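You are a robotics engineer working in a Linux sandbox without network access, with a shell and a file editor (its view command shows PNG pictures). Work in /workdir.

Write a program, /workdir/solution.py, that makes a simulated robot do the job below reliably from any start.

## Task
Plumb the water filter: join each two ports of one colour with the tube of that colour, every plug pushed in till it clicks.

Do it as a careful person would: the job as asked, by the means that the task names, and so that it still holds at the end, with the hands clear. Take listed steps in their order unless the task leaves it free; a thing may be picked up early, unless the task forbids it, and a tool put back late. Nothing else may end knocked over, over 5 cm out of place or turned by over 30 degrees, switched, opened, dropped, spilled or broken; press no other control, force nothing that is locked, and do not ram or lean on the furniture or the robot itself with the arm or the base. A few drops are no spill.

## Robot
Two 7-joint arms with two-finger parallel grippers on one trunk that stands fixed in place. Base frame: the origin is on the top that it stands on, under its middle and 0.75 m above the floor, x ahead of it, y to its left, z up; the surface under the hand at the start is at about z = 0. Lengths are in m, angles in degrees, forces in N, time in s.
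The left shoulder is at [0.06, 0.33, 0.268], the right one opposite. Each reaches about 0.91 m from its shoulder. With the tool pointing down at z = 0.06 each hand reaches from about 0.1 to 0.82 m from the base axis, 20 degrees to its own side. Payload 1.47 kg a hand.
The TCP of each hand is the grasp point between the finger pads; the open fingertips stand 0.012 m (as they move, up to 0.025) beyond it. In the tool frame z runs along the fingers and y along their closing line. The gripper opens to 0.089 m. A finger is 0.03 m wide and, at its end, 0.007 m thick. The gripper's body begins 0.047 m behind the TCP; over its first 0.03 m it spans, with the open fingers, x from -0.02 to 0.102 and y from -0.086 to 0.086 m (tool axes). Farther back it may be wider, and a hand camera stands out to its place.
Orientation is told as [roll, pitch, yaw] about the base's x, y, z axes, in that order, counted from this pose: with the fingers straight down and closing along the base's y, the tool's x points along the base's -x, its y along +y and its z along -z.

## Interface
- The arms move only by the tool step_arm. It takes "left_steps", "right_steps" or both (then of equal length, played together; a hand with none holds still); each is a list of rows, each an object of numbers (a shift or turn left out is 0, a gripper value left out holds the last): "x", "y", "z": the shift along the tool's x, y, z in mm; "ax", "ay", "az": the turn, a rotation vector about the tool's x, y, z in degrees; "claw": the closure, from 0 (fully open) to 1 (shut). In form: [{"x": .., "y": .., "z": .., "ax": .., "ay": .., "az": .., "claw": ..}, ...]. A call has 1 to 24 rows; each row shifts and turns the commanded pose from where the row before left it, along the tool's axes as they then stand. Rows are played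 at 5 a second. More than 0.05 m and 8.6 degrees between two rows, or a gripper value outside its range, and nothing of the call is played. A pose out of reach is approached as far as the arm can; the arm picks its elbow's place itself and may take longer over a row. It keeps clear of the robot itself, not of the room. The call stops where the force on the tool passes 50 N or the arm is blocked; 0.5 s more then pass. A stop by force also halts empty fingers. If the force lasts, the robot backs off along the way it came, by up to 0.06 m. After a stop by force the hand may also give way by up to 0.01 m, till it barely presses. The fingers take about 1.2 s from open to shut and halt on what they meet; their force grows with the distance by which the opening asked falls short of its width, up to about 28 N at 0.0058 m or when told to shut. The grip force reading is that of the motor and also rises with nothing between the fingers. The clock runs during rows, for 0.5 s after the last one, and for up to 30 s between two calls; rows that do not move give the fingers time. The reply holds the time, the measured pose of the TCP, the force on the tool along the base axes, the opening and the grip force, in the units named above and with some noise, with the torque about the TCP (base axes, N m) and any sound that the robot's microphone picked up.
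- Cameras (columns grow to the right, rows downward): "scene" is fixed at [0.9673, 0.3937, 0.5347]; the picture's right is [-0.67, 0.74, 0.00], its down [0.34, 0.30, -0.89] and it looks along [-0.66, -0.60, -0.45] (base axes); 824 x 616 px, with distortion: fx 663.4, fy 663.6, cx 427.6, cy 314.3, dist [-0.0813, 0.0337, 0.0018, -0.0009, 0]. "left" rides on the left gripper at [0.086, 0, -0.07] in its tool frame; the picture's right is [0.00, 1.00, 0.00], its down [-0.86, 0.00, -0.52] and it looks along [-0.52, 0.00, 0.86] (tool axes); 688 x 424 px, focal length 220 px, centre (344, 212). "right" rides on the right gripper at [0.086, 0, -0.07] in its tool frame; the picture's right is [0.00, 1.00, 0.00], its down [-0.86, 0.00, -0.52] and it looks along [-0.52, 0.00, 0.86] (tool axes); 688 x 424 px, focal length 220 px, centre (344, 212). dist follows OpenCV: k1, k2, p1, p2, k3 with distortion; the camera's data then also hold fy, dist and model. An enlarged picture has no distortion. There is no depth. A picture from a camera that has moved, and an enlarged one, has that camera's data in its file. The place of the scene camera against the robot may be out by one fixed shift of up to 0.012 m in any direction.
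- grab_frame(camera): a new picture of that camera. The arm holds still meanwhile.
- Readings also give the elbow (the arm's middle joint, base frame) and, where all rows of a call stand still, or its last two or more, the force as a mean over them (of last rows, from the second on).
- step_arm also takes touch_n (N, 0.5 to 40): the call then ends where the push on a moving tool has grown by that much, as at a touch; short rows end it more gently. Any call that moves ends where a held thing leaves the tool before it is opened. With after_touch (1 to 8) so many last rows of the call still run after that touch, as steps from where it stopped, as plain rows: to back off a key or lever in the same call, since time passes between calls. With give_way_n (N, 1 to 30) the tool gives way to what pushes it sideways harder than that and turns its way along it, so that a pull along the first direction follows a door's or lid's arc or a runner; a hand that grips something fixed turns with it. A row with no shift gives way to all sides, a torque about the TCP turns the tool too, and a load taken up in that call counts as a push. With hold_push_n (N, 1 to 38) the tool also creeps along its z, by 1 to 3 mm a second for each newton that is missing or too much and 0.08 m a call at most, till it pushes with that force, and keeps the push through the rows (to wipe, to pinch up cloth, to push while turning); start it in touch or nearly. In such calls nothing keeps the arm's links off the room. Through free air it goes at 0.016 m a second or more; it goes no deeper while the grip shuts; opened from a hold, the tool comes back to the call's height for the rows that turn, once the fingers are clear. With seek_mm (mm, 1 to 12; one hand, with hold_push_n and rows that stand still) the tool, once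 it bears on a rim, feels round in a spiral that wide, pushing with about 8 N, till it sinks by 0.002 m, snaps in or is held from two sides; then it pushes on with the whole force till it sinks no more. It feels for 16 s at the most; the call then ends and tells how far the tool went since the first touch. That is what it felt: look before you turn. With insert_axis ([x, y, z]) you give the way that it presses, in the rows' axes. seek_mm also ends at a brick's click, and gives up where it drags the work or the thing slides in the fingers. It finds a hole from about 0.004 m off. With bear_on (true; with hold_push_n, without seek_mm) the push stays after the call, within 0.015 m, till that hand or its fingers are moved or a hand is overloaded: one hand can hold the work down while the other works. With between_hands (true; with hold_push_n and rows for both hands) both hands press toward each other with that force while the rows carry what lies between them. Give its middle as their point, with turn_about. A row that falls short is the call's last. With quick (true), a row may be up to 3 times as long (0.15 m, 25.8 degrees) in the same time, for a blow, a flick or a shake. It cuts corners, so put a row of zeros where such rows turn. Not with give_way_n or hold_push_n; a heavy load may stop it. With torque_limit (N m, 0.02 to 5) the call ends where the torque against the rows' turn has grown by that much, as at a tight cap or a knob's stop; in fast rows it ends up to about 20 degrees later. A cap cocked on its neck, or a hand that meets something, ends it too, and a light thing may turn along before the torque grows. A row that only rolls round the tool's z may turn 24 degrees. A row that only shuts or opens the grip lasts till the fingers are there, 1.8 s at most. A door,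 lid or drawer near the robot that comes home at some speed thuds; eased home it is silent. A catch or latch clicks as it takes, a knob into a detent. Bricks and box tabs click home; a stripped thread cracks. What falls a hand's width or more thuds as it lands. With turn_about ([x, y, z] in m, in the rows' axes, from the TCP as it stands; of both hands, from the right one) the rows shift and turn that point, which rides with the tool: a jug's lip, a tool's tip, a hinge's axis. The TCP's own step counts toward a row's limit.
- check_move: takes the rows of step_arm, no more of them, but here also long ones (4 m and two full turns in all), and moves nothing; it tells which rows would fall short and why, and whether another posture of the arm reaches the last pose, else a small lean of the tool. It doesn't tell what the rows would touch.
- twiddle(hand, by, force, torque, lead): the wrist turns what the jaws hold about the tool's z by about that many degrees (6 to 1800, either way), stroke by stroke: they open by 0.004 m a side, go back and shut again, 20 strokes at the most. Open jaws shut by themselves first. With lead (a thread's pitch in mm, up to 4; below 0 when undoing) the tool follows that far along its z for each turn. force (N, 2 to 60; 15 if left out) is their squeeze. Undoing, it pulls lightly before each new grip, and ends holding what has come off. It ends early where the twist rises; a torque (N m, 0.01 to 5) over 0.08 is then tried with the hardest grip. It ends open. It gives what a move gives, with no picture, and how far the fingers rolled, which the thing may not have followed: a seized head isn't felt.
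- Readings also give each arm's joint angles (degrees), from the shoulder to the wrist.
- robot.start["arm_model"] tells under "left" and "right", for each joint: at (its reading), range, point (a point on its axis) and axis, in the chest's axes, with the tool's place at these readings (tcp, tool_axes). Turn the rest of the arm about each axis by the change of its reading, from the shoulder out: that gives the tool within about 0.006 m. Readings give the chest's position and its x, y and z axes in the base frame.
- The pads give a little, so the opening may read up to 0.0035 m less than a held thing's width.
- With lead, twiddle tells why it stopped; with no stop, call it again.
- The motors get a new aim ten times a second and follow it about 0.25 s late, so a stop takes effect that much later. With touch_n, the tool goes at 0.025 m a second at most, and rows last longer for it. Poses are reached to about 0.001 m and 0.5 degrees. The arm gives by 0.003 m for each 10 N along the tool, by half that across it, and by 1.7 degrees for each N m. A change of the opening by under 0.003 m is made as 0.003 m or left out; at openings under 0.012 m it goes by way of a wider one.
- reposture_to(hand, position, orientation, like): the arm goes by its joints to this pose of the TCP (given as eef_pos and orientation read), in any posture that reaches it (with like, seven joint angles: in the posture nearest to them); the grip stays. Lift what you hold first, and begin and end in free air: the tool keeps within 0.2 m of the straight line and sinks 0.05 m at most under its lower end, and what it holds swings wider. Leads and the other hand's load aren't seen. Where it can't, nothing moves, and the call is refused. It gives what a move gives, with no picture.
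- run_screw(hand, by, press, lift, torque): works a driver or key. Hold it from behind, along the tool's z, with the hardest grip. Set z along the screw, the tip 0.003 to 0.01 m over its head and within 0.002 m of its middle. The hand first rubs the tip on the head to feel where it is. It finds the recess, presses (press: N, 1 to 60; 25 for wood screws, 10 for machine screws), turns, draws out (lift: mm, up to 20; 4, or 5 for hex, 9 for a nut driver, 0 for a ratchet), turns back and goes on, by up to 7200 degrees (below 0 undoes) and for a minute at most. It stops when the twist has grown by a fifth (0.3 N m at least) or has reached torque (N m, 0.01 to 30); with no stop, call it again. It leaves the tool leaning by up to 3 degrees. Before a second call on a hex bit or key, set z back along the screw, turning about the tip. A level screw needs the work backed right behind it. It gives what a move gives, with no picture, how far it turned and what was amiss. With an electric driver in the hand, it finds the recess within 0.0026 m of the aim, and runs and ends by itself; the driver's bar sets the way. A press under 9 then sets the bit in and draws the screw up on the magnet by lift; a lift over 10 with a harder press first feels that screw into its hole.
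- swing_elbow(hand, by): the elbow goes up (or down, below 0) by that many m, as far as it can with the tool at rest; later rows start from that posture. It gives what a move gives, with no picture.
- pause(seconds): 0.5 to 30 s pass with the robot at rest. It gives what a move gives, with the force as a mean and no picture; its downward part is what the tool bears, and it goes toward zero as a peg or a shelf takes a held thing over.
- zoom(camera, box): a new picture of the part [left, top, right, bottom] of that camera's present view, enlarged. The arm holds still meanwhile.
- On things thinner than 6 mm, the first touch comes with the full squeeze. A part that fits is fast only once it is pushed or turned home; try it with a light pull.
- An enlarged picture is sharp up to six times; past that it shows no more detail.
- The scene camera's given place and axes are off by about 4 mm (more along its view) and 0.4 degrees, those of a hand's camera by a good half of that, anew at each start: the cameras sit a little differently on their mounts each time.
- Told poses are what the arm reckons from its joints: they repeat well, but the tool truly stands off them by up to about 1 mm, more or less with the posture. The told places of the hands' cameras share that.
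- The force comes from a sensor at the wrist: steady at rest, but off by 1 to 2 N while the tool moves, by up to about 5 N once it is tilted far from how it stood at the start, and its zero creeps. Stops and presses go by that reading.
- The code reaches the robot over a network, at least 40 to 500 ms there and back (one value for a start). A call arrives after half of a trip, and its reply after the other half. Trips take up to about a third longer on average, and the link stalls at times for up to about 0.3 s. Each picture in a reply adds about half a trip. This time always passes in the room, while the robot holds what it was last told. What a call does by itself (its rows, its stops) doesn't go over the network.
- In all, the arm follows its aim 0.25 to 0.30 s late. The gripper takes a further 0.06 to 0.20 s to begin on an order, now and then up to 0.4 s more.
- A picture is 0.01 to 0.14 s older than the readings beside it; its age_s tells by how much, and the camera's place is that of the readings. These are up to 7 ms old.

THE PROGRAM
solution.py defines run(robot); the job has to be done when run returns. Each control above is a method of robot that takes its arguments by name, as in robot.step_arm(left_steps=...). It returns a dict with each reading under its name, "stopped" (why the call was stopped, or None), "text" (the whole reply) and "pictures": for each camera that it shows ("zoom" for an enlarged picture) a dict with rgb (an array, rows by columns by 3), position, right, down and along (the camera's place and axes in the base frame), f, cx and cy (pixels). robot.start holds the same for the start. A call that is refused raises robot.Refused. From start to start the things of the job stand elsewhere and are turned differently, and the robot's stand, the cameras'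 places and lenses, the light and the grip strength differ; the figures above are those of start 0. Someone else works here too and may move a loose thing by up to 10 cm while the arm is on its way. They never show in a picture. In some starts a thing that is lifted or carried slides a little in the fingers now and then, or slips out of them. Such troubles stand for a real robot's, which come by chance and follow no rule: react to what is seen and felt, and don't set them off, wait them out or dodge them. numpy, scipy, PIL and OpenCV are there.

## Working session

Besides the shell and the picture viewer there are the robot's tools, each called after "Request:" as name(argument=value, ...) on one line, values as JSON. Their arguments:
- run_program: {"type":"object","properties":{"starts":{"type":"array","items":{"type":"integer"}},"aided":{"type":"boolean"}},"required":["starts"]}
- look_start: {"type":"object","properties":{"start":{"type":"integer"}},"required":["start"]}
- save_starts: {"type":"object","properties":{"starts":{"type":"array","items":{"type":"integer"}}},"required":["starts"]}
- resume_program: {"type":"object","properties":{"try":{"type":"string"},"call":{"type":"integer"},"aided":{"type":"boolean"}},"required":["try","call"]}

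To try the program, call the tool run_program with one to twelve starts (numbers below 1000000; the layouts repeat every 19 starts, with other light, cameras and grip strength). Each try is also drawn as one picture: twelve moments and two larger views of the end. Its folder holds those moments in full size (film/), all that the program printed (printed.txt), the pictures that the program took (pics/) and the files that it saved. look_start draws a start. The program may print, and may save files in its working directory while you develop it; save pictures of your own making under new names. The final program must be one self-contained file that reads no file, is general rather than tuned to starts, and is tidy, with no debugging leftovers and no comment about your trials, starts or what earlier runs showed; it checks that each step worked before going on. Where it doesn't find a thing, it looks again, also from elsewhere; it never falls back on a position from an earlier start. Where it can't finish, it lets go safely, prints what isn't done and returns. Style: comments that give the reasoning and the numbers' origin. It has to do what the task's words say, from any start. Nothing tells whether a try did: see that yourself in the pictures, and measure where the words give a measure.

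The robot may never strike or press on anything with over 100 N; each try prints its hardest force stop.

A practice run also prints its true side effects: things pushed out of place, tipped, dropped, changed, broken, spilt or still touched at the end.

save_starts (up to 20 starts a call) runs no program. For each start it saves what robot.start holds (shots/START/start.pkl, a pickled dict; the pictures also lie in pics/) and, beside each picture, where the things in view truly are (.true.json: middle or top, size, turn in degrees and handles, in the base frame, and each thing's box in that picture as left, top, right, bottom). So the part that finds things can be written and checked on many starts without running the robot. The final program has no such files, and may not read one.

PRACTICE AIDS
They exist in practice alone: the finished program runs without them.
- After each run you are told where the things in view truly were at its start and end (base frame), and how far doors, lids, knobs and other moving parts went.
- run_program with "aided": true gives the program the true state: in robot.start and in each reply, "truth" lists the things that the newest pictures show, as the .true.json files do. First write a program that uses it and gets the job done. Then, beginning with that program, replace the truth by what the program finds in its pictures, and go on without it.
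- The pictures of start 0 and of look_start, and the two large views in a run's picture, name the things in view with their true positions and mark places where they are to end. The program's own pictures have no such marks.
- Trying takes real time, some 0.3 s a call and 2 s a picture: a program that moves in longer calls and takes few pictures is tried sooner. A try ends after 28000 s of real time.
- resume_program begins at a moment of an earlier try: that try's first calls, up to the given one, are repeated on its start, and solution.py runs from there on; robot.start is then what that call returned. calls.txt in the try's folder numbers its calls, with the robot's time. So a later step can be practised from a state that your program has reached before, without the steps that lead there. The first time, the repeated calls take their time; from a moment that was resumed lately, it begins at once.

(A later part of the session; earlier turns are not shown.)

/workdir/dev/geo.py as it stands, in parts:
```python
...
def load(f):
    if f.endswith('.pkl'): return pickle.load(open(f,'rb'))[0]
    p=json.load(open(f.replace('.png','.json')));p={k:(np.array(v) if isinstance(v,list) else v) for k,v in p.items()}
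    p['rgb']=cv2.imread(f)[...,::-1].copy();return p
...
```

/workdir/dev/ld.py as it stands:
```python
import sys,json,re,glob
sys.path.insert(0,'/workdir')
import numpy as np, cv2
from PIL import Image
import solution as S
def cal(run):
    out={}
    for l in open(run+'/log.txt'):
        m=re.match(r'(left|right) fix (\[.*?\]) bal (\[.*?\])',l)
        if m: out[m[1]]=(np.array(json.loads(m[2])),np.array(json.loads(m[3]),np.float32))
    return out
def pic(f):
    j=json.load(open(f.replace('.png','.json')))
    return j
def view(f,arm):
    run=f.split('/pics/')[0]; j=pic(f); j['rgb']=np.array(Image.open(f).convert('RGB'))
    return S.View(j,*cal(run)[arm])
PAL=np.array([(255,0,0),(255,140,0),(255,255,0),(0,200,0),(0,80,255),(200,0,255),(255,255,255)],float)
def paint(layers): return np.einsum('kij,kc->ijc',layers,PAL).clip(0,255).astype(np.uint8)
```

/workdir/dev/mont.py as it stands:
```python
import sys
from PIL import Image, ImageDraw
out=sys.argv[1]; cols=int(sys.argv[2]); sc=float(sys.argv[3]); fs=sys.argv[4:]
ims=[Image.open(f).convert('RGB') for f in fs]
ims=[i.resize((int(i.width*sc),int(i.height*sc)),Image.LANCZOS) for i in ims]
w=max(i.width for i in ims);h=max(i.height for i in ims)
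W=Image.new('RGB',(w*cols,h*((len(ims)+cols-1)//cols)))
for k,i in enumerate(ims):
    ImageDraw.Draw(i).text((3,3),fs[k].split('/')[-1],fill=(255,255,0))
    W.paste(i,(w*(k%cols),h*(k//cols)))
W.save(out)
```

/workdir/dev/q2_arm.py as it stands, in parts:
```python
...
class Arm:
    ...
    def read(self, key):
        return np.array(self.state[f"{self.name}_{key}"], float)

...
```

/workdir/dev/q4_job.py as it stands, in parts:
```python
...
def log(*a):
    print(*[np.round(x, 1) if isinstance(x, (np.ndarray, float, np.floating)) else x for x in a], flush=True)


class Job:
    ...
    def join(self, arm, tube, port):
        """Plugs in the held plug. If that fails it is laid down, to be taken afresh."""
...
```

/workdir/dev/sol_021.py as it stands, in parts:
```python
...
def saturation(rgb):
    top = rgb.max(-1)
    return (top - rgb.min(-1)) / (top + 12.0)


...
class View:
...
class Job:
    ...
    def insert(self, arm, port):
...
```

```bash
cd /workdir && sed -n '/t=389/,$p' runs/022_start65/log.txt | cut -c1-200 | head -90
```

```text
t=389 call 203 survey
      red 762 under  | r d178 s-47 a-5 q0.97 c0.00/0.26 r0.0 +1 | r d173 s-109 a-5 q0.91 c0.32/0.23 r0.0 -1
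      orange 886 under r | o d82 s-92 a-10 q0.99 c0.00/0.00 r0.0 -1 | o d96 s-34 a-15 q0.98 c0.00/0.00 r0.0 +1
      yellow 1008 under  | y d85 s-445 a-10 q0.99 c0.00/0.00 r0.0 +1 | y d76 s-517 a0 q0.97 c0.00/0.00 r0.0 -1
      green 716 under  | g d154 s-280 a-35 q0.97 c0.00/0.00 r0.0 +1 | g d122 s-330 a-35 q0.96 c0.00/0.00 r0.0 -1
      blue 849 under  | b d91 s71 a-15 q0.94 c0.41/0.00 r0.0 -1 | b d93 s49 a25 q0.91 c0.39/0.00 r0.0 +1
   order b6 r8 g3 o0 y2
>> stem b d91 s71 a-15 q0.94 left to 85.0 33.1
   close b d99 s69 a-20 q0.91 z 16.1 pitch -0.4 seen [96.4 61.5] clutter 40.9
   down True [ 0.6 -0.6  6.2] z 31.7 [-0.3  0.   0.2]
   gap 8.5
   gap 8.5
!! the fingers do not hold what they should
   filter [316.6  73.6  41.8] -0.4 [7, 7] rms um 472 
   posture left [ 28.  -34.  -20.2 138.1 -14.   64.8  14.8] [-39.9 404.  538.9]
   posture right [ 22.7 -24.3   3.8 132.8  -3.3  62.5  27.8] [  -7.9 -355.3  557. ]
t=428 call 224 survey
      red 700 under  | r d178 s-47 a-5 q0.97 c0.02/0.23 r0.0 +1 | r d172 s-110 a-5 q0.92 c0.30/0.21 r0.0 -1
      orange 844 under r | o d84 s-92 a-10 q0.99 c0.00/0.00 r0.0 -1 | o d98 s-34 a-10 q0.99 c0.00/0.00 r0.0 +1
      yellow 1010 under  | y d76 s-517 a0 q0.97 c0.00/0.00 r0.0 -1 | y d86 s-446 a-10 q0.98 c0.02/0.00 r0.0 +1
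      green 711 under  | g d153 s-280 a-35 q0.97 c0.00/0.00 r0.0 +1 | g d122 s-330 a-35 q0.97 c0.00/0.00 r0.0 -1
      blue 824 under  | b d91 s67 a-15 q0.94 c0.35/0.00 r0.0 -1 | b d93 s45 a25 q0.93 c0.35/0.00 r0.0 +1
   order b6 r8 g3 o0 y2
>> stem b d91 s67 a-15 q0.94 left to 85.0 32.9
   close b d101 s63 a-20 q0.91 z 17.7 pitch 0.1 seen [95.3 57.2] clutter 37.5
   down True [-0.5 -1.   6.1] z 31.6 [-0.4 -0.4  0.3]
   gap 11.3
   gap 11.3
!! the fingers do not hold what they should
   filter [316.6  73.5  42.4] -0.4 [10, 9] rms um 623 
   posture left [ 37.  -26.2 -17.9 133.1 -12.3  63.   24.6] [  2.1 394.  552.9]
   posture right [ 23.9 -12.7  10.8 122.2  -3.8  62.   36.3] [  42.9 -327.   565. ]
t=466 call 244 survey
      red 714 under  | r d178 s-47 a-5 q0.98 c0.03/0.23 r0.0 +1 | r d172 s-109 a-5 q0.86 c0.30/0.17 r0.0 -1
      orange 846 under r | o d84 s-91 a-10 q0.99 c0.00/0.00 r0.0 -1 | o d96 s-33 a-10 q0.99 c0.00/0.00 r0.0 +1
      yellow 1001 under  | y d85 s-444 a-10 q0.99 c0.00/0.00 r0.0 +1 | y d77 s-516 a0 q0.98 c0.00/0.00 r0.0 -1
      green 727 under  | g d122 s-330 a-35 q0.98 c0.00/0.00 r0.0 -1 | g d153 s-279 a-35 q0.97 c0.00/0.00 r0.0 +1
      blue 838 under  | b d89 s61 a-15 q0.94 c0.35/0.00 r0.0 -1 | b d91 s39 a25 q0.94 c0.34/0.00 r0.0 +1
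   order b6 r8 g3 o0 y2
>> stem b d91 s39 a25 q0.94 left to 85.0 103.1
   close b d97 s44 a28 q0.90 z 16.5 pitch -4.7 seen [95.2 59.3] clutter 40.9
   down True [ 0.3 -0.6  5.7] z 31.2 [-0.1 -0.5  0. ]
   gap 8.5
   gap 8.5
!! the fingers do not hold what they should
   filter [317.2  73.7  42.7] -0.4 [8, 8] rms um 596 
   posture left [ 40.4 -21.3 -28.  128.  -13.4  61.8  18.5] [ 28.  390.  558.1]
   upright left [ 28.7 -19.6 -17.9 128.1  -8.7  61.1  14.6] [ 23.  369.1 561. ] None
   posture right [ 22.5 -10.2   5.3 120.1  -4.3  61.2  29.7] [  58. -326.  566.]
t=506 call 266 survey
      red 772 under  | r d177 s-47 a-5 q0.98 c0.03/0.26 r0.0 +1 | r d171 s-109 a-5 q0.91 c0.31/0.24 r0.0 -1
      orange 881 under r | o d83 s-92 a-10 q0.99 c0.00/0.00 r0.0 -1 | o d95 s-34 a-15 q0.98 c0.00/0.00 r0.0 +1
      yellow 999 under  | y d76 s-516 a0 q0.98 c0.00/0.00 r0.0 -1 | y d83 s-444 a-10 q0.99 c0.00/0.00 r0.0 +1
      green 732 under  | g d155 s-279 a-35 q0.98 c0.00/0.00 r0.0 +1 | g d121 s-329 a-35 q0.98 c0.00/0.00 r0.0 -1
      blue 849 under  | b d87 s59 a-15 q0.92 c0.38/0.00 r0.0 -1 | b d89 s37 a25 q0.93 c0.39/0.00 r0.0 +1
   order b6 r8 g3 o0 y2
>> stem b d87 s59 a-15 q0.92 left to 85.0 32.9
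   close b d96 s57 a-20 q0.91 z 17.4 pitch -1.4 seen [95.9 59.3] clutter 38.6
   down True [ 0.5 -0.4  5.6] z 31.1 [ 0.3 -0.4  0. ]
   gap 13.1
   gap 13.1
!! the fingers do not hold what they should
   filter [316.5  73.6  41.9] -0.3 [7, 7] rms um 512 
   posture left [ 23.7 -33.5 -17.  138.5 -11.6  64.   12.3] [-44.  391.9 540.3]
   posture right [ 19.8 -24.3   6.3 132.7  -2.2  62.5  27.1] [ -11.  -349.1  557. ]
t=542 call 286 survey
      red 715 under  | r d178 s-46 a-5 q0.97 c0.02/0.17 r0.0 +1 | r d172 s-108 a-5 q0.93 c0.32/0.15 r0.0 -1
      orange 856 under r | o d84 s-92 a-10 q0.99 c0.00/0.00 r0.0 -1 | o d98 s-34 a-10 q0.98 c0.00/0.00 r0.0 +1
      yellow 1006 under  | y d77 s-518 a-5 q0.96 c0.05/0.00 r0.0 -1 | y d86 s-446 a-10 q0.99 c0.00/0.00 r0.0 +1
      green 692 under  | g d155 s-280 a-35 q0.97 c0.00/0.00 r0.0 +1 | g d122 s-330 a-35 q0.97 c0.00/0.00 r0.0 -1
      blue 841 under  | b d91 s57 a-15 q0.93 c0.36/0.00 r0.0 -1 | b d91 s37 a30 q0.93 c0.35/0.00 r0.0 +1
   order b6 r8 g3 o0 y2
>> stem b d91 s37 a30 q0.93 left to 85.0 102.9
   close b d96 s42 a29 q0.88 z 14.6 pitch -5.1 seen [96.8 65. ] clutter 40.9
   down True [ 0.5 -0.5  5.7] z 31.2 [ 0.2 -0.3  0.4]
   gap 11.5
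   gap 11.5
!! the fingers do not hold what they should
joined 2 [9, 11] t 570.9 elbows [-49, -48]
```

```bash
cd /workdir && sed -n '/t=932/,$p' runs/022_start62/log.txt | grep -v "posture\|filter \[" | cut -c1-200 | head -150
```

```text
t=932 call 544 survey
      orange 944 under  | o d75 s-543 a3 q0.98 c0.00/0.00 r0.0 +1 | o d79 s-613 a8 q0.97 c0.00/0.00 r0.0 -1
      yellow 937 under  | y d75 s-483 a-2 q0.99 c0.00/0.00 r0.0 -1 | y d85 s-412 a-12 q0.99 c0.00/0.00 r0.0 +1
      green 605 under  | g d41 s-45 a-27 q0.98 c0.01/0.41 r1.0 +1
   order g7 o0 y2
>> g d41 s-45 a-27 q0.98 left cost 0.11 to 7
   close g d43 s-47 a-24 q0.97 z 6.3 pitch -0.5 seen [96.  91.5] clutter 1.1
   down True [ 0.1 -0.3 40.1] z 64.8 [ 1.2 -0.4  1.5]
!! a finger came down on something
t=959 call 561 survey
      orange 1006 under  | o d73 s-543 a3 q0.98 c0.00/0.00 r0.0 +1 | o d77 s-611 a8 q0.98 c0.00/0.00 r0.0 -1
      yellow 917 under  | y d76 s-483 a-2 q0.99 c0.00/0.00 r0.0 -1 | y d84 s-413 a-12 q0.98 c0.00/0.00 r0.0 +1
      green 599 under  | g d42 s-45 a-27 q0.97 c0.03/0.39 r1.0 +1
   order g7 o0 y2
>> tug g d70 s-58 a-27 q0.94 right
   close g d70 s-58 a-27 q1.00 z 2.8
   off [array([ 0.8, -1. , -0.1])]
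   down True [ 0.3 -0.1 -0.3] z 25.2 [0.4 0.2 0.2]
   gap 5.2
   shift [ 38.9 -38.9] cost 0.0
t=998 call 585 survey
      orange 978 under  | o d73 s-542 a3 q0.98 c0.00/0.00 r0.0 +1 | o d79 s-612 a8 q0.99 c0.00/0.00 r0.0 -1
      yellow 915 under  | y d76 s-482 a-2 q0.98 c0.00/0.00 r0.0 -1 | y d84 s-411 a-12 q0.98 c0.00/0.00 r0.0 +1
      green 594 under  | g d43 s-51 a-22 q0.97 c0.00/0.30 r1.0 +1
   order g7 o0 y2
>> tug g d84 s-69 a-27 q0.91 right
   close g d84 s-69 a-27 q1.00 z 2.8
   down True [ 0.5  0.7 -0.4] z 25.1 [ 0.4  0.5 -0.3]
   gap 5.2
   shift [ 37.5 -65. ] cost 0.0
t=1038 call 608 survey
      orange 993 under  | o d75 s-543 a3 q0.98 c0.00/0.00 r0.0 +1 | o d79 s-613 a8 q0.98 c0.01/0.00 r0.0 -1
      yellow 898 under  | y d76 s-483 a-2 q0.99 c0.00/0.00 r0.0 -1 | y d86 s-413 a-12 q0.99 c0.00/0.00 r0.0 +1
      green 605 under  | g d40 s-38 a-27 q0.98 c0.17/0.21 r1.0 +1
   order g7 o4 y2
>> tug g d101 s-67 a-27 q0.86 right
   close g d101 s-67 a-27 q1.00 z 2.8
   off [array([-0.3,  1. ,  0.7])]
   off [array([ 0.8, -0.2, -0.8])]
   down True [-0.2  0.1 -0.4] z 25.1 [0.1 0.5 0.1]
   gap 5.6
   shift [ 38.9 -38.9] cost 10.0
t=1080 call 633 survey
      orange 987 under  | o d73 s-543 a3 q0.98 c0.00/0.00 r0.0 +1 | o d77 s-613 a8 q0.98 c0.00/0.00 r0.0 -1
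      yellow 917 under  | y d76 s-482 a-2 q0.99 c0.00/0.00 r0.0 -1 | y d84 s-412 a-12 q0.98 c0.00/0.00 r0.0 +1
      green 610 under  | g d53 s-39 a-32 q0.98 c0.10/0.32 r1.0 +1
   order g7 o0 y2
>> g d53 s-39 a-32 q0.98 left cost 0.56 to 7
   close g d54 s-41 a-31 q0.97 z 6.7 pitch -0.4 seen [96.3 91. ] clutter 10.2
   off [array([-0.6, -0.9,  0.4])]
   off [array([ 0.9,  0.6, -0.8])]
   down True [-0.4 -0.9 35.8] z 60.9 [ 1.4 -0.6  1.5]
!! a finger came down on something
t=1109 call 652 survey
      orange 962 under  | o d74 s-543 a3 q0.98 c0.00/0.00 r0.0 +1 | o d78 s-613 a8 q0.98 c0.00/0.00 r0.0 -1
      yellow 902 under  | y d77 s-483 a-2 q0.99 c0.00/0.00 r0.0 -1 | y d85 s-412 a-12 q0.98 c0.00/0.00 r0.0 +1
      green 621 under  | g d52 s-38 a-32 q0.98 c0.11/0.11 r1.0 +1
   order g7 o0 y2
>> tug g d122 s-80 a-34 q0.83 right
   close g d122 s-80 a-27 q1.00 z 2.8
   down True [-0.4 -0.4 -0.3] z 25.2 [0.4 0.6 0. ]
   gap 5.6
   shift [ 27.5 -47.6] cost 0.0
t=1148 call 675 survey
      orange 960 under  | o d74 s-543 a3 q0.98 c0.00/0.00 r0.0 +1 | o d78 s-613 a3 q0.97 c0.00/0.00 r0.0 -1
      yellow 902 under  | y d75 s-483 a-2 q0.99 c0.00/0.00 r0.0 -1 | y d85 s-412 a-12 q0.98 c0.00/0.00 r0.0 +1
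      green 620 under  | g d42 s-42 a-27 q0.99 c0.08/0.17 r1.0 +1
   order g7 o0 y2
>> tug g d68 s-55 a-27 q0.79 right
   close g d68 s-55 a-27 q1.00 z 2.8
   off [array([-0. , -0.3,  1.3])]
   down True [ 0.3  0.3 -0.4] z 25.1 [ 0.2  0.6 -0.3]
   gap 5.2
   shift [ 37.5 -65. ] cost 0.0
t=1190 call 699 survey
      orange 970 under  | o d73 s-542 a3 q0.97 c0.00/0.00 r0.0 +1 | o d77 s-612 a8 q0.98 c0.00/0.00 r0.0 -1
      yellow 897 under  | y d75 s-484 a-2 q0.98 c0.00/0.00 r0.0 -1 | y d83 s-411 a-12 q0.97 c0.00/0.00 r0.0 +1
      green 623 under  | g d31 s-54 a-17 q0.98 c0.00/0.00 r1.0 +1
   order g7 o0 y2
>> g d31 s-54 a-17 q0.98 right cost 0.05 to 7
   close g d31 s-54 a-17 q0.96 z 6.5 pitch -1.1 seen [96.  91.7] clutter 0.0
   leaning 7.1 turned 2.2
   down True [ 0.5  0.1 40.8] z 65.5 [ 0.5 -0.5 -1.3]
!! a finger came down on something
t=1215 call 716 survey
      orange 954 under  | o d74 s-543 a3 q0.98 c0.00/0.00 r0.0 +1 | o d78 s-613 a8 q0.98 c0.00/0.00 r0.0 -1
      yellow 916 under  | y d75 s-483 a-2 q0.99 c0.00/0.00 r0.0 -1 | y d85 s-412 a-12 q0.99 c0.00/0.00 r0.0 +1
      green 593 under  | g d31 s-54 a-17 q0.98 c0.00/0.00 r0.9 +1
   order g7 o0 y2
>> g d31 s-54 a-17 q0.98 right cost 0.62 to 7
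   close g d32 s-54 a-17 q0.96 z 7.1 pitch -0.2 seen [95.8 92.9] clutter 0.0
   leaning 6.4 turned 2.2
   off [array([ 0.1, -1. ,  1.3])]
   off [array([ 0.4,  0.3, -1. ])]
   down True [ 0.3  0.2 41.3] z 66.7 [ 0.1 -0.2 -0.3]
!! a finger came down on something
t=1243 call 735 survey
      orange 990 under  | o d73 s-542 a3 q0.97 c0.00/0.00 r0.0 +1 | o d79 s-612 a8 q0.98 c0.00/0.00 r0.0 -1
      yellow 917 under  | y d76 s-482 a-2 q0.98 c0.00/0.00 r0.0 -1 | y d84 s-411 a-12 q0.97 c0.00/0.00 r0.0 +1
      green 603 under  | g d29 s-54 a-17 q0.97 c0.00/0.03 r1.0 +1
   order g7 o0 y2
>> tug g d32 s-144 a-4 q0.77 right
   close g d43 s-145 a-4 q0.98 z 38.8
   down True [ 0.3 -0.3 12.7] z 65.0 [ 0.2  0.9 -0.7]
   gap 7.6
   gap 7.6
!! the fingers do not hold what they should
t=1277 call 756 survey
      orange 965 under  | o d73 s-544 a-2 q0.98 c0.00/0.00 r0.0 +1 | o d77 s-612 a8 q0.98 c0.00/0.00 r0.0 -1
      yellow 884 under  | y d76 s-484 a-2 q0.99 c0.00/0.00 r0.0 -1 | y d84 s-413 a-12 q0.97 c0.00/0.00 r0.0 +1
      green 639 under  | g d30 s-55 a-17 q0.98 c0.00/0.00 r0.9 +1
   order g7 o0 y2
>> tug g d55 s-62 a-19 q0.86 right
   close g d59 s-64 a-19 q0.99 z 2.8
   down True [ 0.6 -0.3 -0.4] z 25.1 [-0.1  0.8  0. ]
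   gap 5.2
   shift [ 47.6 -27.5] cost 10.0
t=1317 call 779 survey
      orange 968 under  | o d73 s-543 a3 q0.98 c0.00/0.00 r0.0 +1 | o d77 s-613 a8 q0.98 c0.00/0.00 r0.0 -1
      yellow 911 under  | y d76 s-483 a-2 q0.99 c0.00/0.00 r0.0 -1 | y d84 s-412 a-12 q0.99 c0.00/0.00 r0.0 +1
      green 617 under  | g d42 s-49 a-27 q0.98 c0.00/0.15 r1.0 +1
   order g7 o0 y2
>> tug g d92 s-151 a-12 q0.76 right
   close g d100 s-154 a-12 q0.98 z 26.8
   down False [ 0.6 -0.5 -1.2] z 39.1 [ 0.2  1.2 -0.5]
   gap 5.2
   shift [ 38.9 -38.9] cost 0.0
joined 7 [3, 5, 6, 8, 9, 10, 11] t 1345.7 elbows [-66, -105]
```

```bash
cd /workdir && sed -n '288,330p' runs/022_start57/log.txt | cut -c1-300; grep bench runs/022_start57/log.txt; cat dev/t14.py; ls runs/022_start57 runs/022_start57/film; ls runs/022_start57/pics | head -8
```

```text
   push -0.8:-0 0.3:2 0.4:7 2.8:4 3.9:6 6.9:4 7.9:7 8.3:10 side [ 9.6  1.9 -2.3] FAILED part
   offset [-8.3  0.   0.3]
!! the stem went in, but no click was heard
   filter [ 311.7 -181.9   41.4] 3.2 [7, 7] rms um 280 
   posture left [ 11.6 -16.6  26.8 124.1   1.   63.1  40.6] [ 17.1 315.  562. ]
   upright left [ 56.8 -15.2 -13.7 124.  -11.8  64.   51. ] [ 55.  360.1 563.9] None
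   posture right [ 15.4 -31.2 -25.  135.4 -12.1  63.8  -6. ] [ -40.9 -380.9  543. ]
   STOP stopped in row 5 (left hand): the arm was blocked (forearm on something outside); the commanded pose is now the measured one [('left', array([391.7, 200.4, 290.6]), array([ 0.9, -0.5,  1.1])), ('right', array([ 433.1, -558.9,  289.8]), array([-0.2,  0.5,  0.2]))]
!! stopped in row 5 (left hand): the arm was blocked (forearm on something outside); the commanded pose is now the measured one
   filter [ 311.9 -181.9   41.8] 3.2 [10, 10] rms um 499 
   posture left [ 56.5  -0.9  -9.6 109.6  -8.4  65.1  53.4] [ 93.  294.9 561.9]
   posture right [ 18.1 -28.3 -15.6 135.   -8.3  62.6   3.2] [ -24.8 -373.1  550.2]
   STOP stopped in row 8 (left hand): the arm was blocked (forearm on something outside); the commanded pose is now the measured one [('left', array([409.5, 225.8, 288.2]), array([ 1. , -0.4,  0.7])), ('right', array([ 455.2, -577. ,  291.1]), array([-0.1,  0.7, -0.1]))]
!! stopped in row 8 (left hand): the arm was blocked (forearm on something outside); the commanded pose is now the measured one
   filter [ 311.8 -182.1   41.7] 3.2 [8, 8] rms um 372 
   posture left [ 50.7  -1.2 -10.6 110.   -7.8  64.1  46.2] [ 95.9 300.9 562. ]
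   posture right [ 19.1 -19.5 -22.5 127.6  -7.2  60.8  -3.4] [  17.1 -366.   560. ]
t=1212 call 644 survey
      orange 823 under  | o d51 s-218 a-28 q0.98 c0.01/0.00 r0.0 +1
      yellow 1035 under  | y d79 s-440 a2 q0.99 c0.00/0.00 r0.0 -1 | y d74 s-378 a2 q0.97 c0.00/0.00 r0.0 +1
>> recheck 0 right
   filter [ 312.4 -182.8   41.8] 3.2 [5] rms um 42 
   steady z 92.0 force 18.2 elbow [146.  127.1 468.1]
   down False [ 0.3  0.2 -1.4] z 58.8 [-0.1  0.4  0.2]
   gap 14.7 held [-5.5  0.1 17.9] [0.  0.3 0.1]
   push 13.0:4 13.0:9 13.4:11 14.1:14 18.4:10* side [10.3  0.2 -0.1]  
   offset [-18.4  -0.2   0.2]
   filter [ 311.8 -182.1   41.5] 3.2 [8, 8] rms um 340 
   posture left [ 46.5  -1.2  -6.4 110.2  -7.6  64.   46.3] [ 96.  300.9 561.9]
   posture right [ 20.9 -19.9 -24.4 127.8  -8.   60.6  -2.7] [  16.9 -370.2  559.9]
t=1272 call 677 survey
      orange 759 under  | o d47 s-215 a-28 q0.98 c0.00/0.00 r0.0 +1
      yellow 1045 under  | y d79 s-440 a2 q0.99 c0.00/0.00 r0.0 -1 | y d75 s-377 a2 q0.98 c0.00/0.00 r0.0 +1
   order o4 y2
>> o d47 s-215 a-28 q0.98 right cost -0.36 to 4
   close o d49 s-216 a-28 q0.96 z 7.3 pitch -1.8 seen [97.9 85.7] clutter 0.0
   down True [ 0.4 -0.5  1.9] z 27.4 [-0.2  0.7  1.1]
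   gap 14.4 held [-5.3 -0.3 20.8] [-0.1  0.4  0.8]
   filter [ 312.6 -182.1   41.5] 3.1 [8] rms um 163 
   filter [ 312.6 -181.9   41.6] 3.2 [6] rms um 212 
   in hand [-4.5 -0.1 21.3] tip moved [ 0.7  0.2 -0.5] match 95 gap 14.4
   push -1.4:0 0.9:-0 2.2:2 3.7:4 4.2:6 7.3:4 7.7:7 7.8:11 7.8:13 8.0:16 8.3:18 8.5:21 8.5:25 15.8:17* side [16.4  3.5 -1.2]  
   offset [-15.8  -0.7  -1.5]
bench [ 730. -475.] next table z 26.4
import sys; sys.path.insert(0,'dev')
from ld import *
# out run call arm ...
def bycall(run,call):
    pics=[l for l in open(run+'/calls.txt') if 'zoom' in l or 'grab' in l]
    fs=sorted([f for f in glob.glob(run+'/pics/*.png') if not f.split('/')[-1].startswith('000')],key=lambda f:int(f.split('/')[-1].split('_')[0]))
    k=next(i for i,l in enumerate(pics) if int(l.split()[0])>=call)
    return fs[k]
if __name__=='__main__':
    out=[]
    for a in sys.argv[2:]:
        run,call,arm=a.split(':'); f=bycall('runs/'+run,int(call)); print(f)
        v=view(f,{'l':'left','r':'right'}[arm])
        out.append(np.concatenate([cv2.resize(x,(550,340)) for x in (v.rgb,paint(v.labels))],1))
    Image.fromarray(np.concatenate(out,0)).save(sys.argv[1])
runs/022_start57:
calls.txt
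film
film.png
log.txt
pics
printed.txt
solution.py

runs/022_start57/film:
00_0s.png
01_45s.png
02_81s.png
03_149s.png
04_242s.png
05_373s.png
06_515s.png
07_712s.png
08_882s.png
09_1089s.png
10_1273s.png
11_1542s.png
000_left.json
000_left.png
000_right.json
000_right.png
000_scene.json
000_scene.png
001_scene.json
001_scene.png
```

```bash
cd /workdir && python3 dev/mont.py /tmp/m129.png 2 0.9 runs/022_start57/film/09_1089s.png runs/022_start57/film/10_1273s.png runs/022_start57/pics/000_scene.png runs/022_start57/pics/000_left.png; grep -n "reposture" runs/022_start57/calls.txt | cut -c1-300; sed -n '628,646p' runs/022_start57/calls.txt | cut -c1-260
```

```text
451:451 862.8 s reposture_to
580:580 1092.4 s reposture_to
633:633 1196.7 s reposture_to
718:718 1341.6 s reposture_to
628 1188.7 s step_arm
629 1190.5 s step_arm
630 1192.9 s step_arm
631 1193.3 s zoom
632 1194.0 s zoom
633 1196.7 s reposture_to
634 1198.5 s step_arm
635 1200.8 s step_arm
636 1201.1 s zoom
637 1201.9 s zoom
638 1205.6 s step_arm
639 1207.9 s step_arm
640 1208.2 s zoom
641 1209.1 s zoom
642 1212.1 s step_arm
643 1212.5 s zoom
644 1213.3 s zoom
645 1216.7 s step_arm
646 1220.8 s step_arm
```

View /tmp/m129.png

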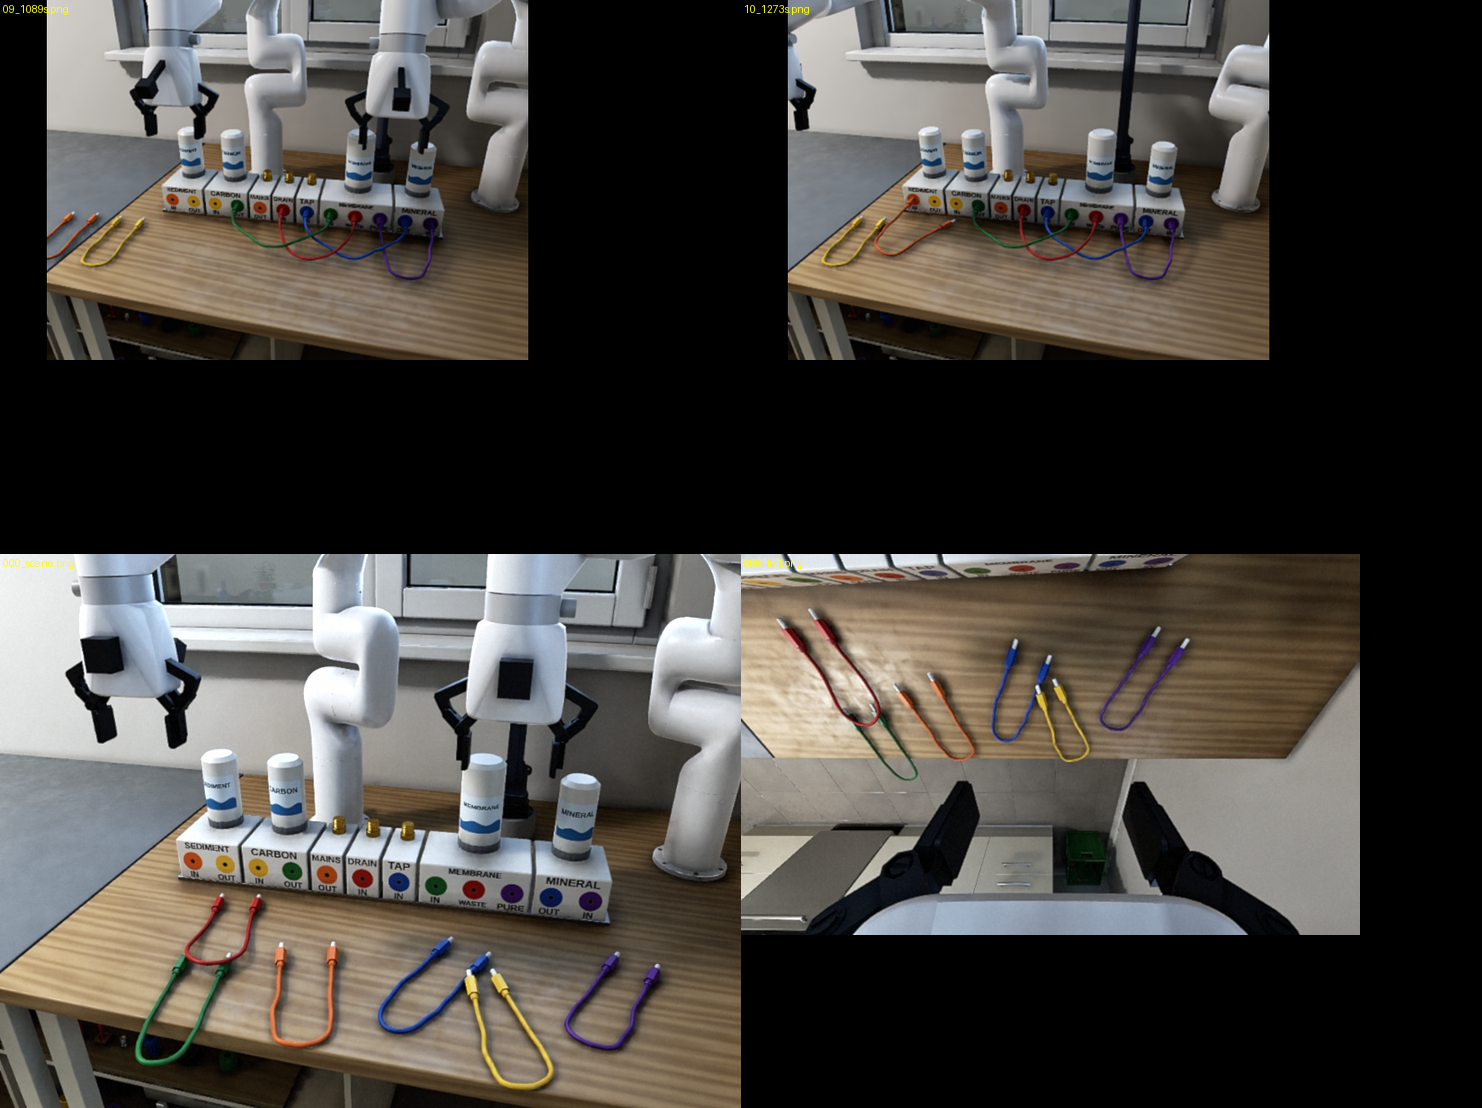

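```bash
cd /workdir && for s in 57 66 63 73 67; do echo "== $s $(grep -m1 'cal ' runs/022_start$s/log.txt | cut -c1-90) $(grep bench runs/022_start$s/log.txt)"; python3 - <<EOF
import re
for arm in ('left','right'):
    out=[]
    for l in open('runs/022_start$s/log.txt'):
        m=re.match(r'\s+(posture|upright) '+arm+r' \[(.*?)\] \[(.*?)\]',l)
        if m:
            j=list(map(float,m[2].split())); e=list(map(float,m[3].split()))
            out.append(('U' if m[1]=='upright' else '')+f"{j[0]-j[2]:.0f}")
    print(arm,' '.join(out))
EOF
done; python3 - <<'EOF'
import pickle,glob,numpy as np
np.set_printoptions(precision=3,suppress=True)
f=sorted(glob.glob('/workdir/shots/*/start.pkl'))[0]
s=pickle.load(open(f,'rb'))
for k,v in s['arm_model']['left'].items(): print(k,np.array(v))
EOF
```

```text
== 57 cal [11, 5, 4, 6] rms um 105.3 [ 315.  -182.7   41.3] 2.3 bench [ 730. -475.] next table z 26.4
left 1 0 4 2 3 -1 3 6 2 0 -4 U-4 -4 -9 -11 U-11 -15 U70 66 61 53 50 42 34
right 13 30 19 9 -2 12 4 -1 9 13 18 22 40 44 40 34 42 45 58 U-52 -39 -28
== 66 cal [12, 8, 5, 7] rms um 96.7 [298.9 -75.7  41.6] -3.8 bench [ 690. -525.] next table z 25.3
left -6 1 2 4 2 0 -1 0 -3 -0 -2 -4 -14 -13 -13 -17 -16 -18 -28 U68
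right -24 -37 -44 -54 -29 -6 -24 -34 -21 2 2 17 21 24 9 15 23 31 45
== 63 cal [12, 7, 7, 7] rms um 82.8 [283.   92.7  40.7] -3.2 bench [ 665. -540.] next table z 25.4
left 53 51 43 58 91 U-42 -38 -36 -23 -19 -12 -11 -1 0 3 -7 -2 -13 -29 -24 -39 -54 U37
right 4 26 28 26 15 3 -9 -10 -12 -18 -4 -11 -20 U53 49 51 48 22 25 20 14 18
== 73 cal [12, 6, 7, 7] rms um 136.0 [315.   90.9  41.2] 4.7 bench [ 655. -560.] next table z 25.6
left 50 73 U9 6 6 12 6 10 -0 8 9 14 -1 -12 -28 -25 -22 -9 -11 -6 3 20 22
right 29 28 44 50 65 75 75 88 U67 67 64 64 76 76 74 64 64 46 35 29 25 16 8
== 67 cal [12, 6, 6, 8] rms um 118.1 [287.1 -60.2  41.6] 1.0 bench [ 705. -495.] next table z 25.5
left 8 15 13 10 9 7 6 5 7 5 3 8 6 -3 -4 -22 U45 34 36 30 16 -0 -10
right 31 21 7 -7 10 19 36 16 4 20 40 71 U44 42 40 47 44 50 54 48 61 70 76
at [  39.68  -15.02    7.45  104.01    2.01   90.85 -132.88]
range [[-175.  175.]
 [-116.  118.]
 [-175.  175.]
 [  -3.  181.]
 [-175.  175.]
 [ -95.  178.]
 [-175.  175.]]
point [[0.06  0.33  0.   ]
 [0.06  0.33  0.   ]
 [0.002 0.379 0.283]
 [0.036 0.341 0.296]
 [0.267 0.09  0.379]
 [0.267 0.09  0.379]
 [0.319 0.035 0.282]]
axis [[ 0.     0.    -1.   ]
 [ 0.638  0.77   0.   ]
 [ 0.199 -0.165 -0.966]
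 [ 0.729  0.683  0.034]
 [-0.683  0.73  -0.015]
 [ 0.73   0.683 -0.002]
 [ 0.001  0.001  1.   ]]
slides [False False False False False False False]
tcp [0.319 0.034 0.133]
tool_axes [[-1.    -0.004  0.001]
 [-0.004  1.    -0.001]
 [-0.001 -0.001 -1.   ]]
```

```bash
cd /workdir && cat > dev/t18.py <<'EOF'
import pickle,glob,numpy as np,sys
from scipy.spatial.transform import Rotation as R
from scipy.optimize import least_squares
np.set_printoptions(precision=1,suppress=True,linewidth=200)
s=pickle.load(open(sorted(glob.glob('/workdir/shots/*/start.pkl'))[0],'rb'))
def fk(q,arm='left'):
    m=s['arm_model'][arm]; P=np.array(m['point'],float); A=np.array(m['axis'],float); tcp=np.array(m['tcp'],float); T=np.array(m['tool_axes'],float).T
    for i in range(7):
        r=R.from_rotvec(A[i]/np.linalg.norm(A[i])*np.radians(q[i]-m['at'][i])).as_matrix()
        P[i+1:]=(P[i+1:]-P[i])@r.T+P[i]; A[i+1:]=A[i+1:]@r.T; tcp=r@(tcp-P[i])+P[i]; T=r@T
    return tcp+[0,0,.268],T,P+[0,0,.268],A
def err(q,p,T,arm): 
    a,b,_,_=fk(q,arm); return np.r_[(a-p)*1000,R.from_matrix(b@T.T).as_rotvec()*300]
def nearest(like,p,T,arm='left'):
    return least_squares(lambda q:np.r_[10*err(q,p,T,arm),q-like],like).x
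def track(q,p,T,arm='left',n=20):
    p0=fk(q,arm)[0]
    for k in np.linspace(0,1,n+1)[1:]: q=nearest(q,p0+(p-p0)*k,T,arm)
    return q
if __name__=='__main__':
    q0=np.array([11.6,-16.6,26.8,124.1,1.,63.1,40.6]); p,T,P,A=fk(q0); print(p*1000,P[3]*1000)
    b=-np.degrees(np.arctan2(p[1]-.33,p[0]-.06)); print('bearing',b)
    for last in (b+3.2,-(b+3.2)):
        print(nearest(np.array([b,0,0,124.1,0,90,last]),p,T))
    q1=np.array([56.8,-15.2,-13.7,124.,-11.8,64.,51.])
    for y in (0.1,0.2,0.28):
        q=track(q1,np.array([.41,y,.29]),T); _,_,P,A=fk(q); print(y,q,P[3]*1000,A[3]*100)
        q=track(q0,np.array([.41,y,.29]),T); _,_,P,A=fk(q); print('  no reset',q,P[3]*1000,A[3]*100)
EOF
python3 dev/t18.py; for d in runs/02[12]_start*; do s=${d##*start}; python3 - <<EOF
import re
t=open('$d/log.txt').read()
m=re.search(r'cal .*?\[\s*([\d.-]+)\s+([\d.-]+)\s+[\d.]+\] ([\d.-]+)',t); b=re.search(r'bench \[\s*([\d.-]+)',t)
print('L%d'%($s%19),'x',m[1],'y',m[2],'a',m[3],'wall y',round(float(m[2])+float(b[1])))
EOF
done | sort -V | uniq | column -c 200
```

```text
[399.8  62.1 290.2] [ 17.2 314.6 562.2]
bearing 38.24982948222297
[ 38.6 -14.6   2.7 124.   -7.   63.5  47.1]
[ 28.9 -14.9  11.4 124.   -4.3  63.3  44.8]
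0.1 [ 54.9 -18.6 -16.2 126.8 -13.1  64.   47.2] [ 45.9 375.6 561.8] [63.3 76.9 -8.9]
  no reset [ 10.5 -19.5  22.8 127.1   1.9  62.7  35. ] [  5.  319.5 560.4] [52.7 84.  12.9]
0.2 [ 49.7 -30.4 -22.1 135.1 -17.9  65.7  38.9] [  6.3 423.7 545.4] [ 49.7  84.7 -19. ]
  no reset [  8.3 -28.7  12.1 135.7   2.3  63.1  21.6] [-36.1 332.8 549.7] [32.2 94.1 10. ]
0.28 [ 44.9 -37.7 -27.9 138.2 -22.3  67.9  30.9] [-23.6 448.  528.2] [ 36.2  88.7 -28.6]
  no reset [  5.2 -32.7   3.4 139.2  -0.   63.6  11.3] [-54.2 337.2 542.8] [14.  99.   3.2]bash: column: command not found
```

```bash
cd /workdir && cat > dev/t19.py <<'EOF'
import re,glob,sys
for d in sorted(glob.glob('runs/02[12]_start*')):
    L=open(d+'/log.txt').read().split('\n'); cur=None
    for i,l in enumerate(L):
        m=re.match(r'>> (\w) d(\S+) s(\S+) a(\S+) q\S+ (\w+) cost \S+ to (\d+)$',l)
        if m: cur=m
        k=re.match(r'\s+landing (\S+) (\S+) crowd (\S+)',l)
        if k:
            port=int(cur[6]); pa=(port-5.5)*58
            nxt=next((x for x in L[i:] if re.match(r'\s+'+cur[1]+r'[a-z]+ \d+ under',x)),'')
            seg=L[i:i+14]
            if port in (3,7) or len(sys.argv)>1: print(d[5:],cur[1],port,cur[5][0],'want',k[1],round(float(k[2])-pa),'crowd',k[3][:3],'got',[(int(a),round(int(b)-pa),int(c),r) for a,b,c,r in re.findall(r' d(\S+) s(\S+) a(\S+) \S+ \S+ r(\S+)',nxt)], 'from',cur[2],cur[3],cur[4])
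EOF
python3 dev/t19.py; sed -n '/t=839/,/t=932/p' runs/022_start62/log.txt | cut -c1-200
```

```text
021_start38 g 7 r want 60.0 -100 crowd 0.0 got [(52, -107, 28, '0.0')] from 212 -172 8
021_start41 g 3 r want 60.0 70 crowd 14. got [(30, 83, -16, '0.6')] from 195 -255 14
021_start43 g 3 r want 60.0 70 crowd 23. got [(35, 83, -17, '0.8')] from 111 -293 -13
021_start44 g 3 r want 60.0 70 crowd 13. got [(30, 83, -12, '0.7')] from 123 -382 28
021_start48 g 3 r want 60.0 70 crowd 24. got [(31, 83, -16, '0.7')] from 48 -340 -11
021_start49 g 7 r want 60.0 -100 crowd 0.0 got [(51, -106, 27, '0.0')] from 79 -568 2
021_start51 g 3 r want 60.0 70 crowd 22. got [(30, 82, -14, '0.7')] from 117 -349 6
021_start52 g 3 r want 60.0 70 crowd 22. got [(30, 81, -16, '0.7')] from 131 -326 4
021_start54 g 3 r want 60.0 100 crowd 0.0 got [(47, 107, -29, '0.0')] from 108 -369 26
021_start54 g 3 r want 60.0 100 crowd 0.0 got [(48, 107, -29, '0.0')] from 54 -145 1
021_start56 g 3 r want 60.0 70 crowd 20. got [(31, 81, -12, '0.6')] from 176 -308 13
022_start57 g 3 r want 60.0 70 crowd 4.0 got [(30, 85, -13, '0.5')] from 217 -239 7
022_start59 g 3 r want 60.0 70 crowd 23. got [(29, 83, -13, '0.8')] from 85 -315 12
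022_start62 g 3 r want 60.0 70 crowd 9.1 got [(41, 100, -27, '1.0')] from 106 -285 -12
022_start63 g 3 r want 60.0 70 crowd 19. got [(30, 84, -13, '0.8')] from 122 -390 22
022_start66 g 3 r want 60.0 70 crowd 12. got [(32, 82, -17, '0.7')] from 183 -355 -7
022_start67 g 3 r want 60.0 70 crowd 10. got [(29, 86, -17, '0.8')] from 51 -342 -12
022_start68 g 7 r want 60.0 -100 crowd 0.0 got [(49, -105, 29, '0.0')] from 102 -551 4
022_start70 g 3 r want 60.0 70 crowd 16. got [(31, 83, -15, '0.7')] from 118 -352 5
022_start73 g 3 l want 60.0 115 crowd 1.0 got [(52, 110, -29, '0.0')] from 61 0 11
022_start74 g 3 r want 60.0 70 crowd 14. got [(29, 84, -12, '0.7')] from 188 -374 -22
022_start75 g 3 r want 60.0 70 crowd 27. got [(32, 80, -13, '0.7')] from 177 -315 7
t=839 call 491 survey
      orange 968 under  | o d74 s-543 a3 q0.98 c0.00/0.00 r0.0 +1 | o d78 s-613 a8 q0.99 c0.00/0.00 r0.0 -1
      yellow 924 under  | y d77 s-484 a-2 q0.98 c0.00/0.00 r0.0 -1 | y d83 s-412 a-12 q0.98 c0.00/0.00 r0.0 +1
      green 695 under  | g d120 s-228 a-12 q0.97 c0.00/0.00 r0.0 +1 | g d106 s-285 a-12 q0.97 c0.00/0.00 r0.0 -1
   order g3 o0 y2
>> g d106 s-285 a-12 q0.97 right cost -0.36 to 3
   close g d107 s-286 a-12 q0.98 z 6.2 pitch 0.4 seen [96.8 88.4] clutter 0.0
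   down True [1.4 0.1 1.2] z 25.9 [0.7 0.5 0.1]
   gap 14.8 held [-6.2  0.4 20.3] [ 0.8  0.2 -0.1]
   landing 60.0 -75.0 crowd 9.1
   high [ 0.7  0.5 -1. ] 14.8
   filter [288.   53.3  41.2] -3.2 [7] rms um 27 
   steady z 91.9 force 20.8 elbow [  7.9 312.3 560.9]
   filter [288.   53.1  41.2] -3.2 [6] rms um 29 
   in hand [-6.2 -1.2 20.3] tip moved [0.1 1.2 0. ] match 93 gap 14.8
   push -1.3:-0 0.8:-0 2.6:2 3.7:3 4.6:5 7.8:3 8.6:5 9.2:8 9.9:11 10.3:14 10.8:16 14.6:12* side [11.6 -0.7  0.8]  
   offset [-14.6   0.3   0.3]
   HOME 3
   filter [288.5  52.3  41.7] -3.2 [7, 8] rms um 313 
   posture left [  1.  -35.2   5.3 140.8   2.9  64.2   1.4] [-66.1 327.1 538.1]
   posture right [ 24.8 -34.    1.6 139.7  -4.3  65.6  30.8] [ -50.1 -379.   539.9]
t=932 call 544 survey
```

```bash
cd /workdir && sed -n '203,214p' runs/022_start65/calls.txt; python3 dev/t14.py /tmp/m130.png 022_start65:207:l 022_start65:209:l; cat dev/t15.py | head -40; cat dev/ld.py
```

```text
203 390.3 s zoom
204 393.4 s check_move
205 395.6 s step_arm
206 399.1 s step_arm
207 399.4 s zoom
208 401.2 s step_arm
209 401.6 s zoom
210 404.1 s step_arm
211 405.6 s step_arm
212 409.5 s step_arm
213 411.6 s step_arm
214 413.8 s step_arm
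runs/022_start65/pics/245_zoom.png
runs/022_start65/pics/247_zoom.png
import sys; sys.path.insert(0,'dev')
from ld import *
import ld, t14, sol_021 as O
np.set_printoptions(precision=1,suppress=True,linewidth=200)
def insp(M,files,arm,run,u,c,d,s,a):
    vs=[]
    for f in files:
        j=pic(f); j['rgb']=np.array(Image.open(f).convert('RGB')); vs.append(M.View(j,*cal(run)[arm]))
    job=M.Job.__new__(M.Job); job.filter=M.Filter(*u); job.tubes=[]; job.joined=set(); job.close_views=lambda *a: vs
    M.log=lambda *a:None
    p=M.Plug(c,job.filter.place(d,s,M.REST_Z),u[2]+a)
    try: return job.inspect(None,p,0)
    except M.Retry: return None
for run in sys.argv[1:]:
    res=[]
    for l in open(run+'/log.txt'):
        m=re.match(r'   filter \[(.*?)\] (\S+) \[\d+, \d+\]',l)
        if m: x=[float(t) for t in m[1].split()]; u=(x[0]/1000,x[1]/1000,float(m[2]))
        m=re.match(r't=\d+ call (\d+)',l)
        if m: call=int(m[1])
        m=re.match(r'>> (?:stem )?(\w) d(\S+) s(\S+) a(\S+) q\S+ (left|right)',l)
        if m:
            f=t14.bycall(run,call+1); n=int(f.split('/')[-1].split('_')[0])
            g=[h for k in (1,2,3,4) for h in glob.glob(f'{run}/pics/{n+k:03d}_zoom.png')][0]
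            A,B=(insp(M,[f,g],m[5],run,u,'roygbp'.index(m[1]),float(m[2])/1000,float(m[3])/1000,float(m[4])) for M in (O,S))
            if A is None or B is None or np.linalg.norm(A.middle-B.middle)>.0012 or abs(A.score-B.score)>.08:
                print('  ',run[-2:],call,m[1],*[p and (np.round(p.middle*1000,1),round(p.angle),round(p.pitch),round(p.score,2)) for p in (A,B)])
            if A and B: res.append((A.score,B.score,np.linalg.norm(A.middle-B.middle)*1000))
    print(run,len(res),np.round(np.mean(res,0),3).tolist(),np.round(np.min(res,0),2).tolist(),flush=True)
import sys,json,re,glob
sys.path.insert(0,'/workdir')
import numpy as np, cv2
from PIL import Image
import solution as S
def cal(run):
    out={}
    for l in open(run+'/log.txt'):
        m=re.match(r'(left|right) fix (\[.*?\]) bal (\[.*?\])',l)
        if m: out[m[1]]=(np.array(json.loads(m[2])),np.array(json.loads(m[3]),np.float32))
    return out
def pic(f):
    j=json.load(open(f.replace('.png','.json')))
    return j
def view(f,arm):
    run=f.split('/pics/')[0]; j=pic(f); j['rgb']=np.array(Image.open(f).convert('RGB'))
    return S.View(j,*cal(run)[arm])
PAL=np.array([(255,0,0),(255,140,0),(255,255,0),(0,200,0),(0,80,255),(200,0,255),(255,255,255)],float)
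def paint(layers): return np.einsum('kij,kc->ijc',layers,PAL).clip(0,255).astype(np.uint8)
```

View /tmp/m130.png

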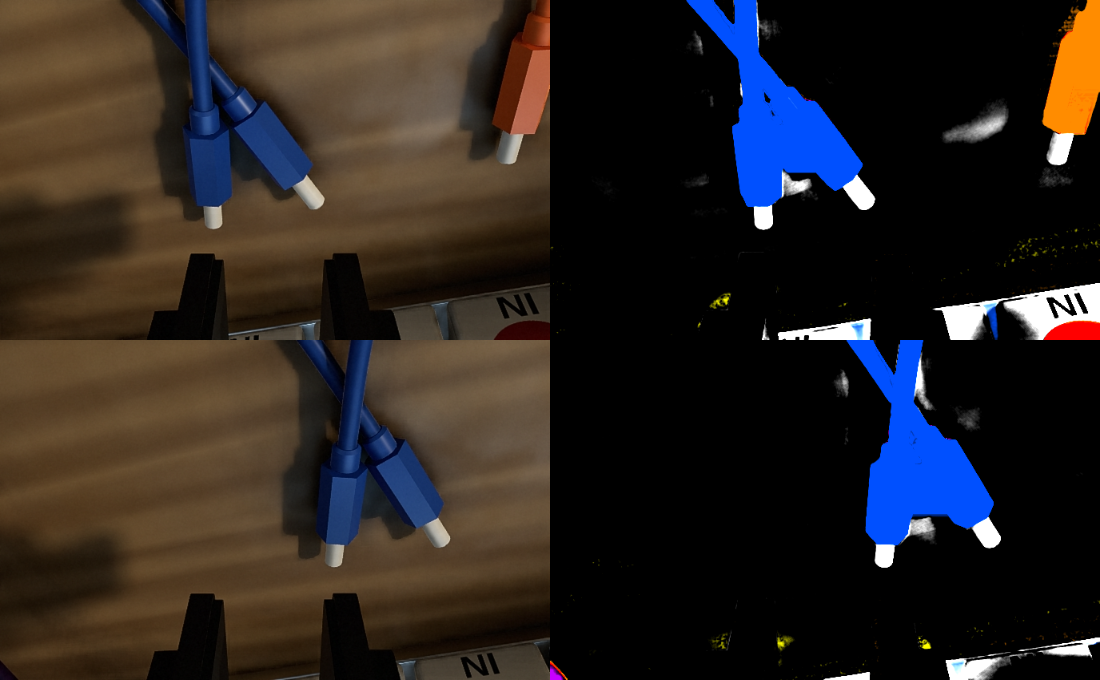

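```bash
cd /workdir && cat > /tmp/a.py <<'EOF'
import sys; sys.path.insert(0,'dev')
from ld import *
import sol_021 as O
f='runs/022_start65/pics/247_zoom.png'
v=view(f,'left'); print(v.rgb.shape, v.focal, v.origin, v.balance)
rgb=cv2.GaussianBlur(v.rgb.astype(np.float32),(0,0),.8)*v.balance
hue=(cv2.cvtColor(rgb / 255, cv2.COLOR_RGB2HSV)[..., 0] + 35) % 360 - 35
j=pic(f); j['rgb']=v.rgb; o=O.View(j,*cal('runs/022_start65')['left'])
H,W=v.rgb.shape[:2]
r=int(165*H/340)
for c in range(int(315*W/550),int(430*W/550),6): print(c,rgb[r,c].round(),round(float(hue[r,c])),round(float(S.saturation(rgb[r,c])),2),v.labels[4,r,c].round(2),o.labels[4,r,c].round(2))
EOF
python3 /tmp/a.py
```

```text
(424, 688, 3) [656. 656.] [0.51642513 0.13989252 0.15605373] [0.945 0.983 1.137]
394 [9. 7. 6.] 28 0.13 0.0 0.0
400 [ 5. 14. 51.] 228 0.74 1.0 1.0
406 [ 5. 14. 51.] 229 0.73 1.0 1.0
412 [15. 35. 87.] 223 0.73 1.0 1.0
418 [ 31.  62. 134.] 222 0.71 1.0 1.0
424 [ 31.  62. 134.] 222 0.7 1.0 1.0
430 [ 32.  63. 134.] 222 0.7 1.0 1.0
436 [ 33.  65. 136.] 221 0.69 1.0 1.0
442 [ 25.  53. 124.] 223 0.73 1.0 1.0
448 [ 21.  49. 121.] 223 0.75 1.0 1.0
454 [26. 38. 62.] 220 0.48 1.0 1.0
460 [28. 35. 48.] 216 0.34 1.0 0.98
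466 [23. 30. 39.] 216 0.31 1.0 0.76
472 [25. 30. 39.] 217 0.28 1.0 0.5
478 [26. 32. 43.] 218 0.3 1.0 0.66
484 [27. 33. 43.] 216 0.3 1.0 0.63
490 [14. 21. 49.] 228 0.57 1.0 1.0
496 [ 8. 16. 56.] 230 0.71 1.0 1.0
502 [ 34.  61. 126.] 223 0.66 1.0 1.0
508 [ 37.  71. 145.] 221 0.69 1.0 1.0
514 [ 37.  69. 144.] 222 0.69 1.0 1.0
520 [ 38.  71. 146.] 222 0.68 1.0 1.0
526 [ 37.  70. 144.] 222 0.68 1.0 1.0
532 [ 37.  70. 144.] 222 0.69 1.0 1.0
```

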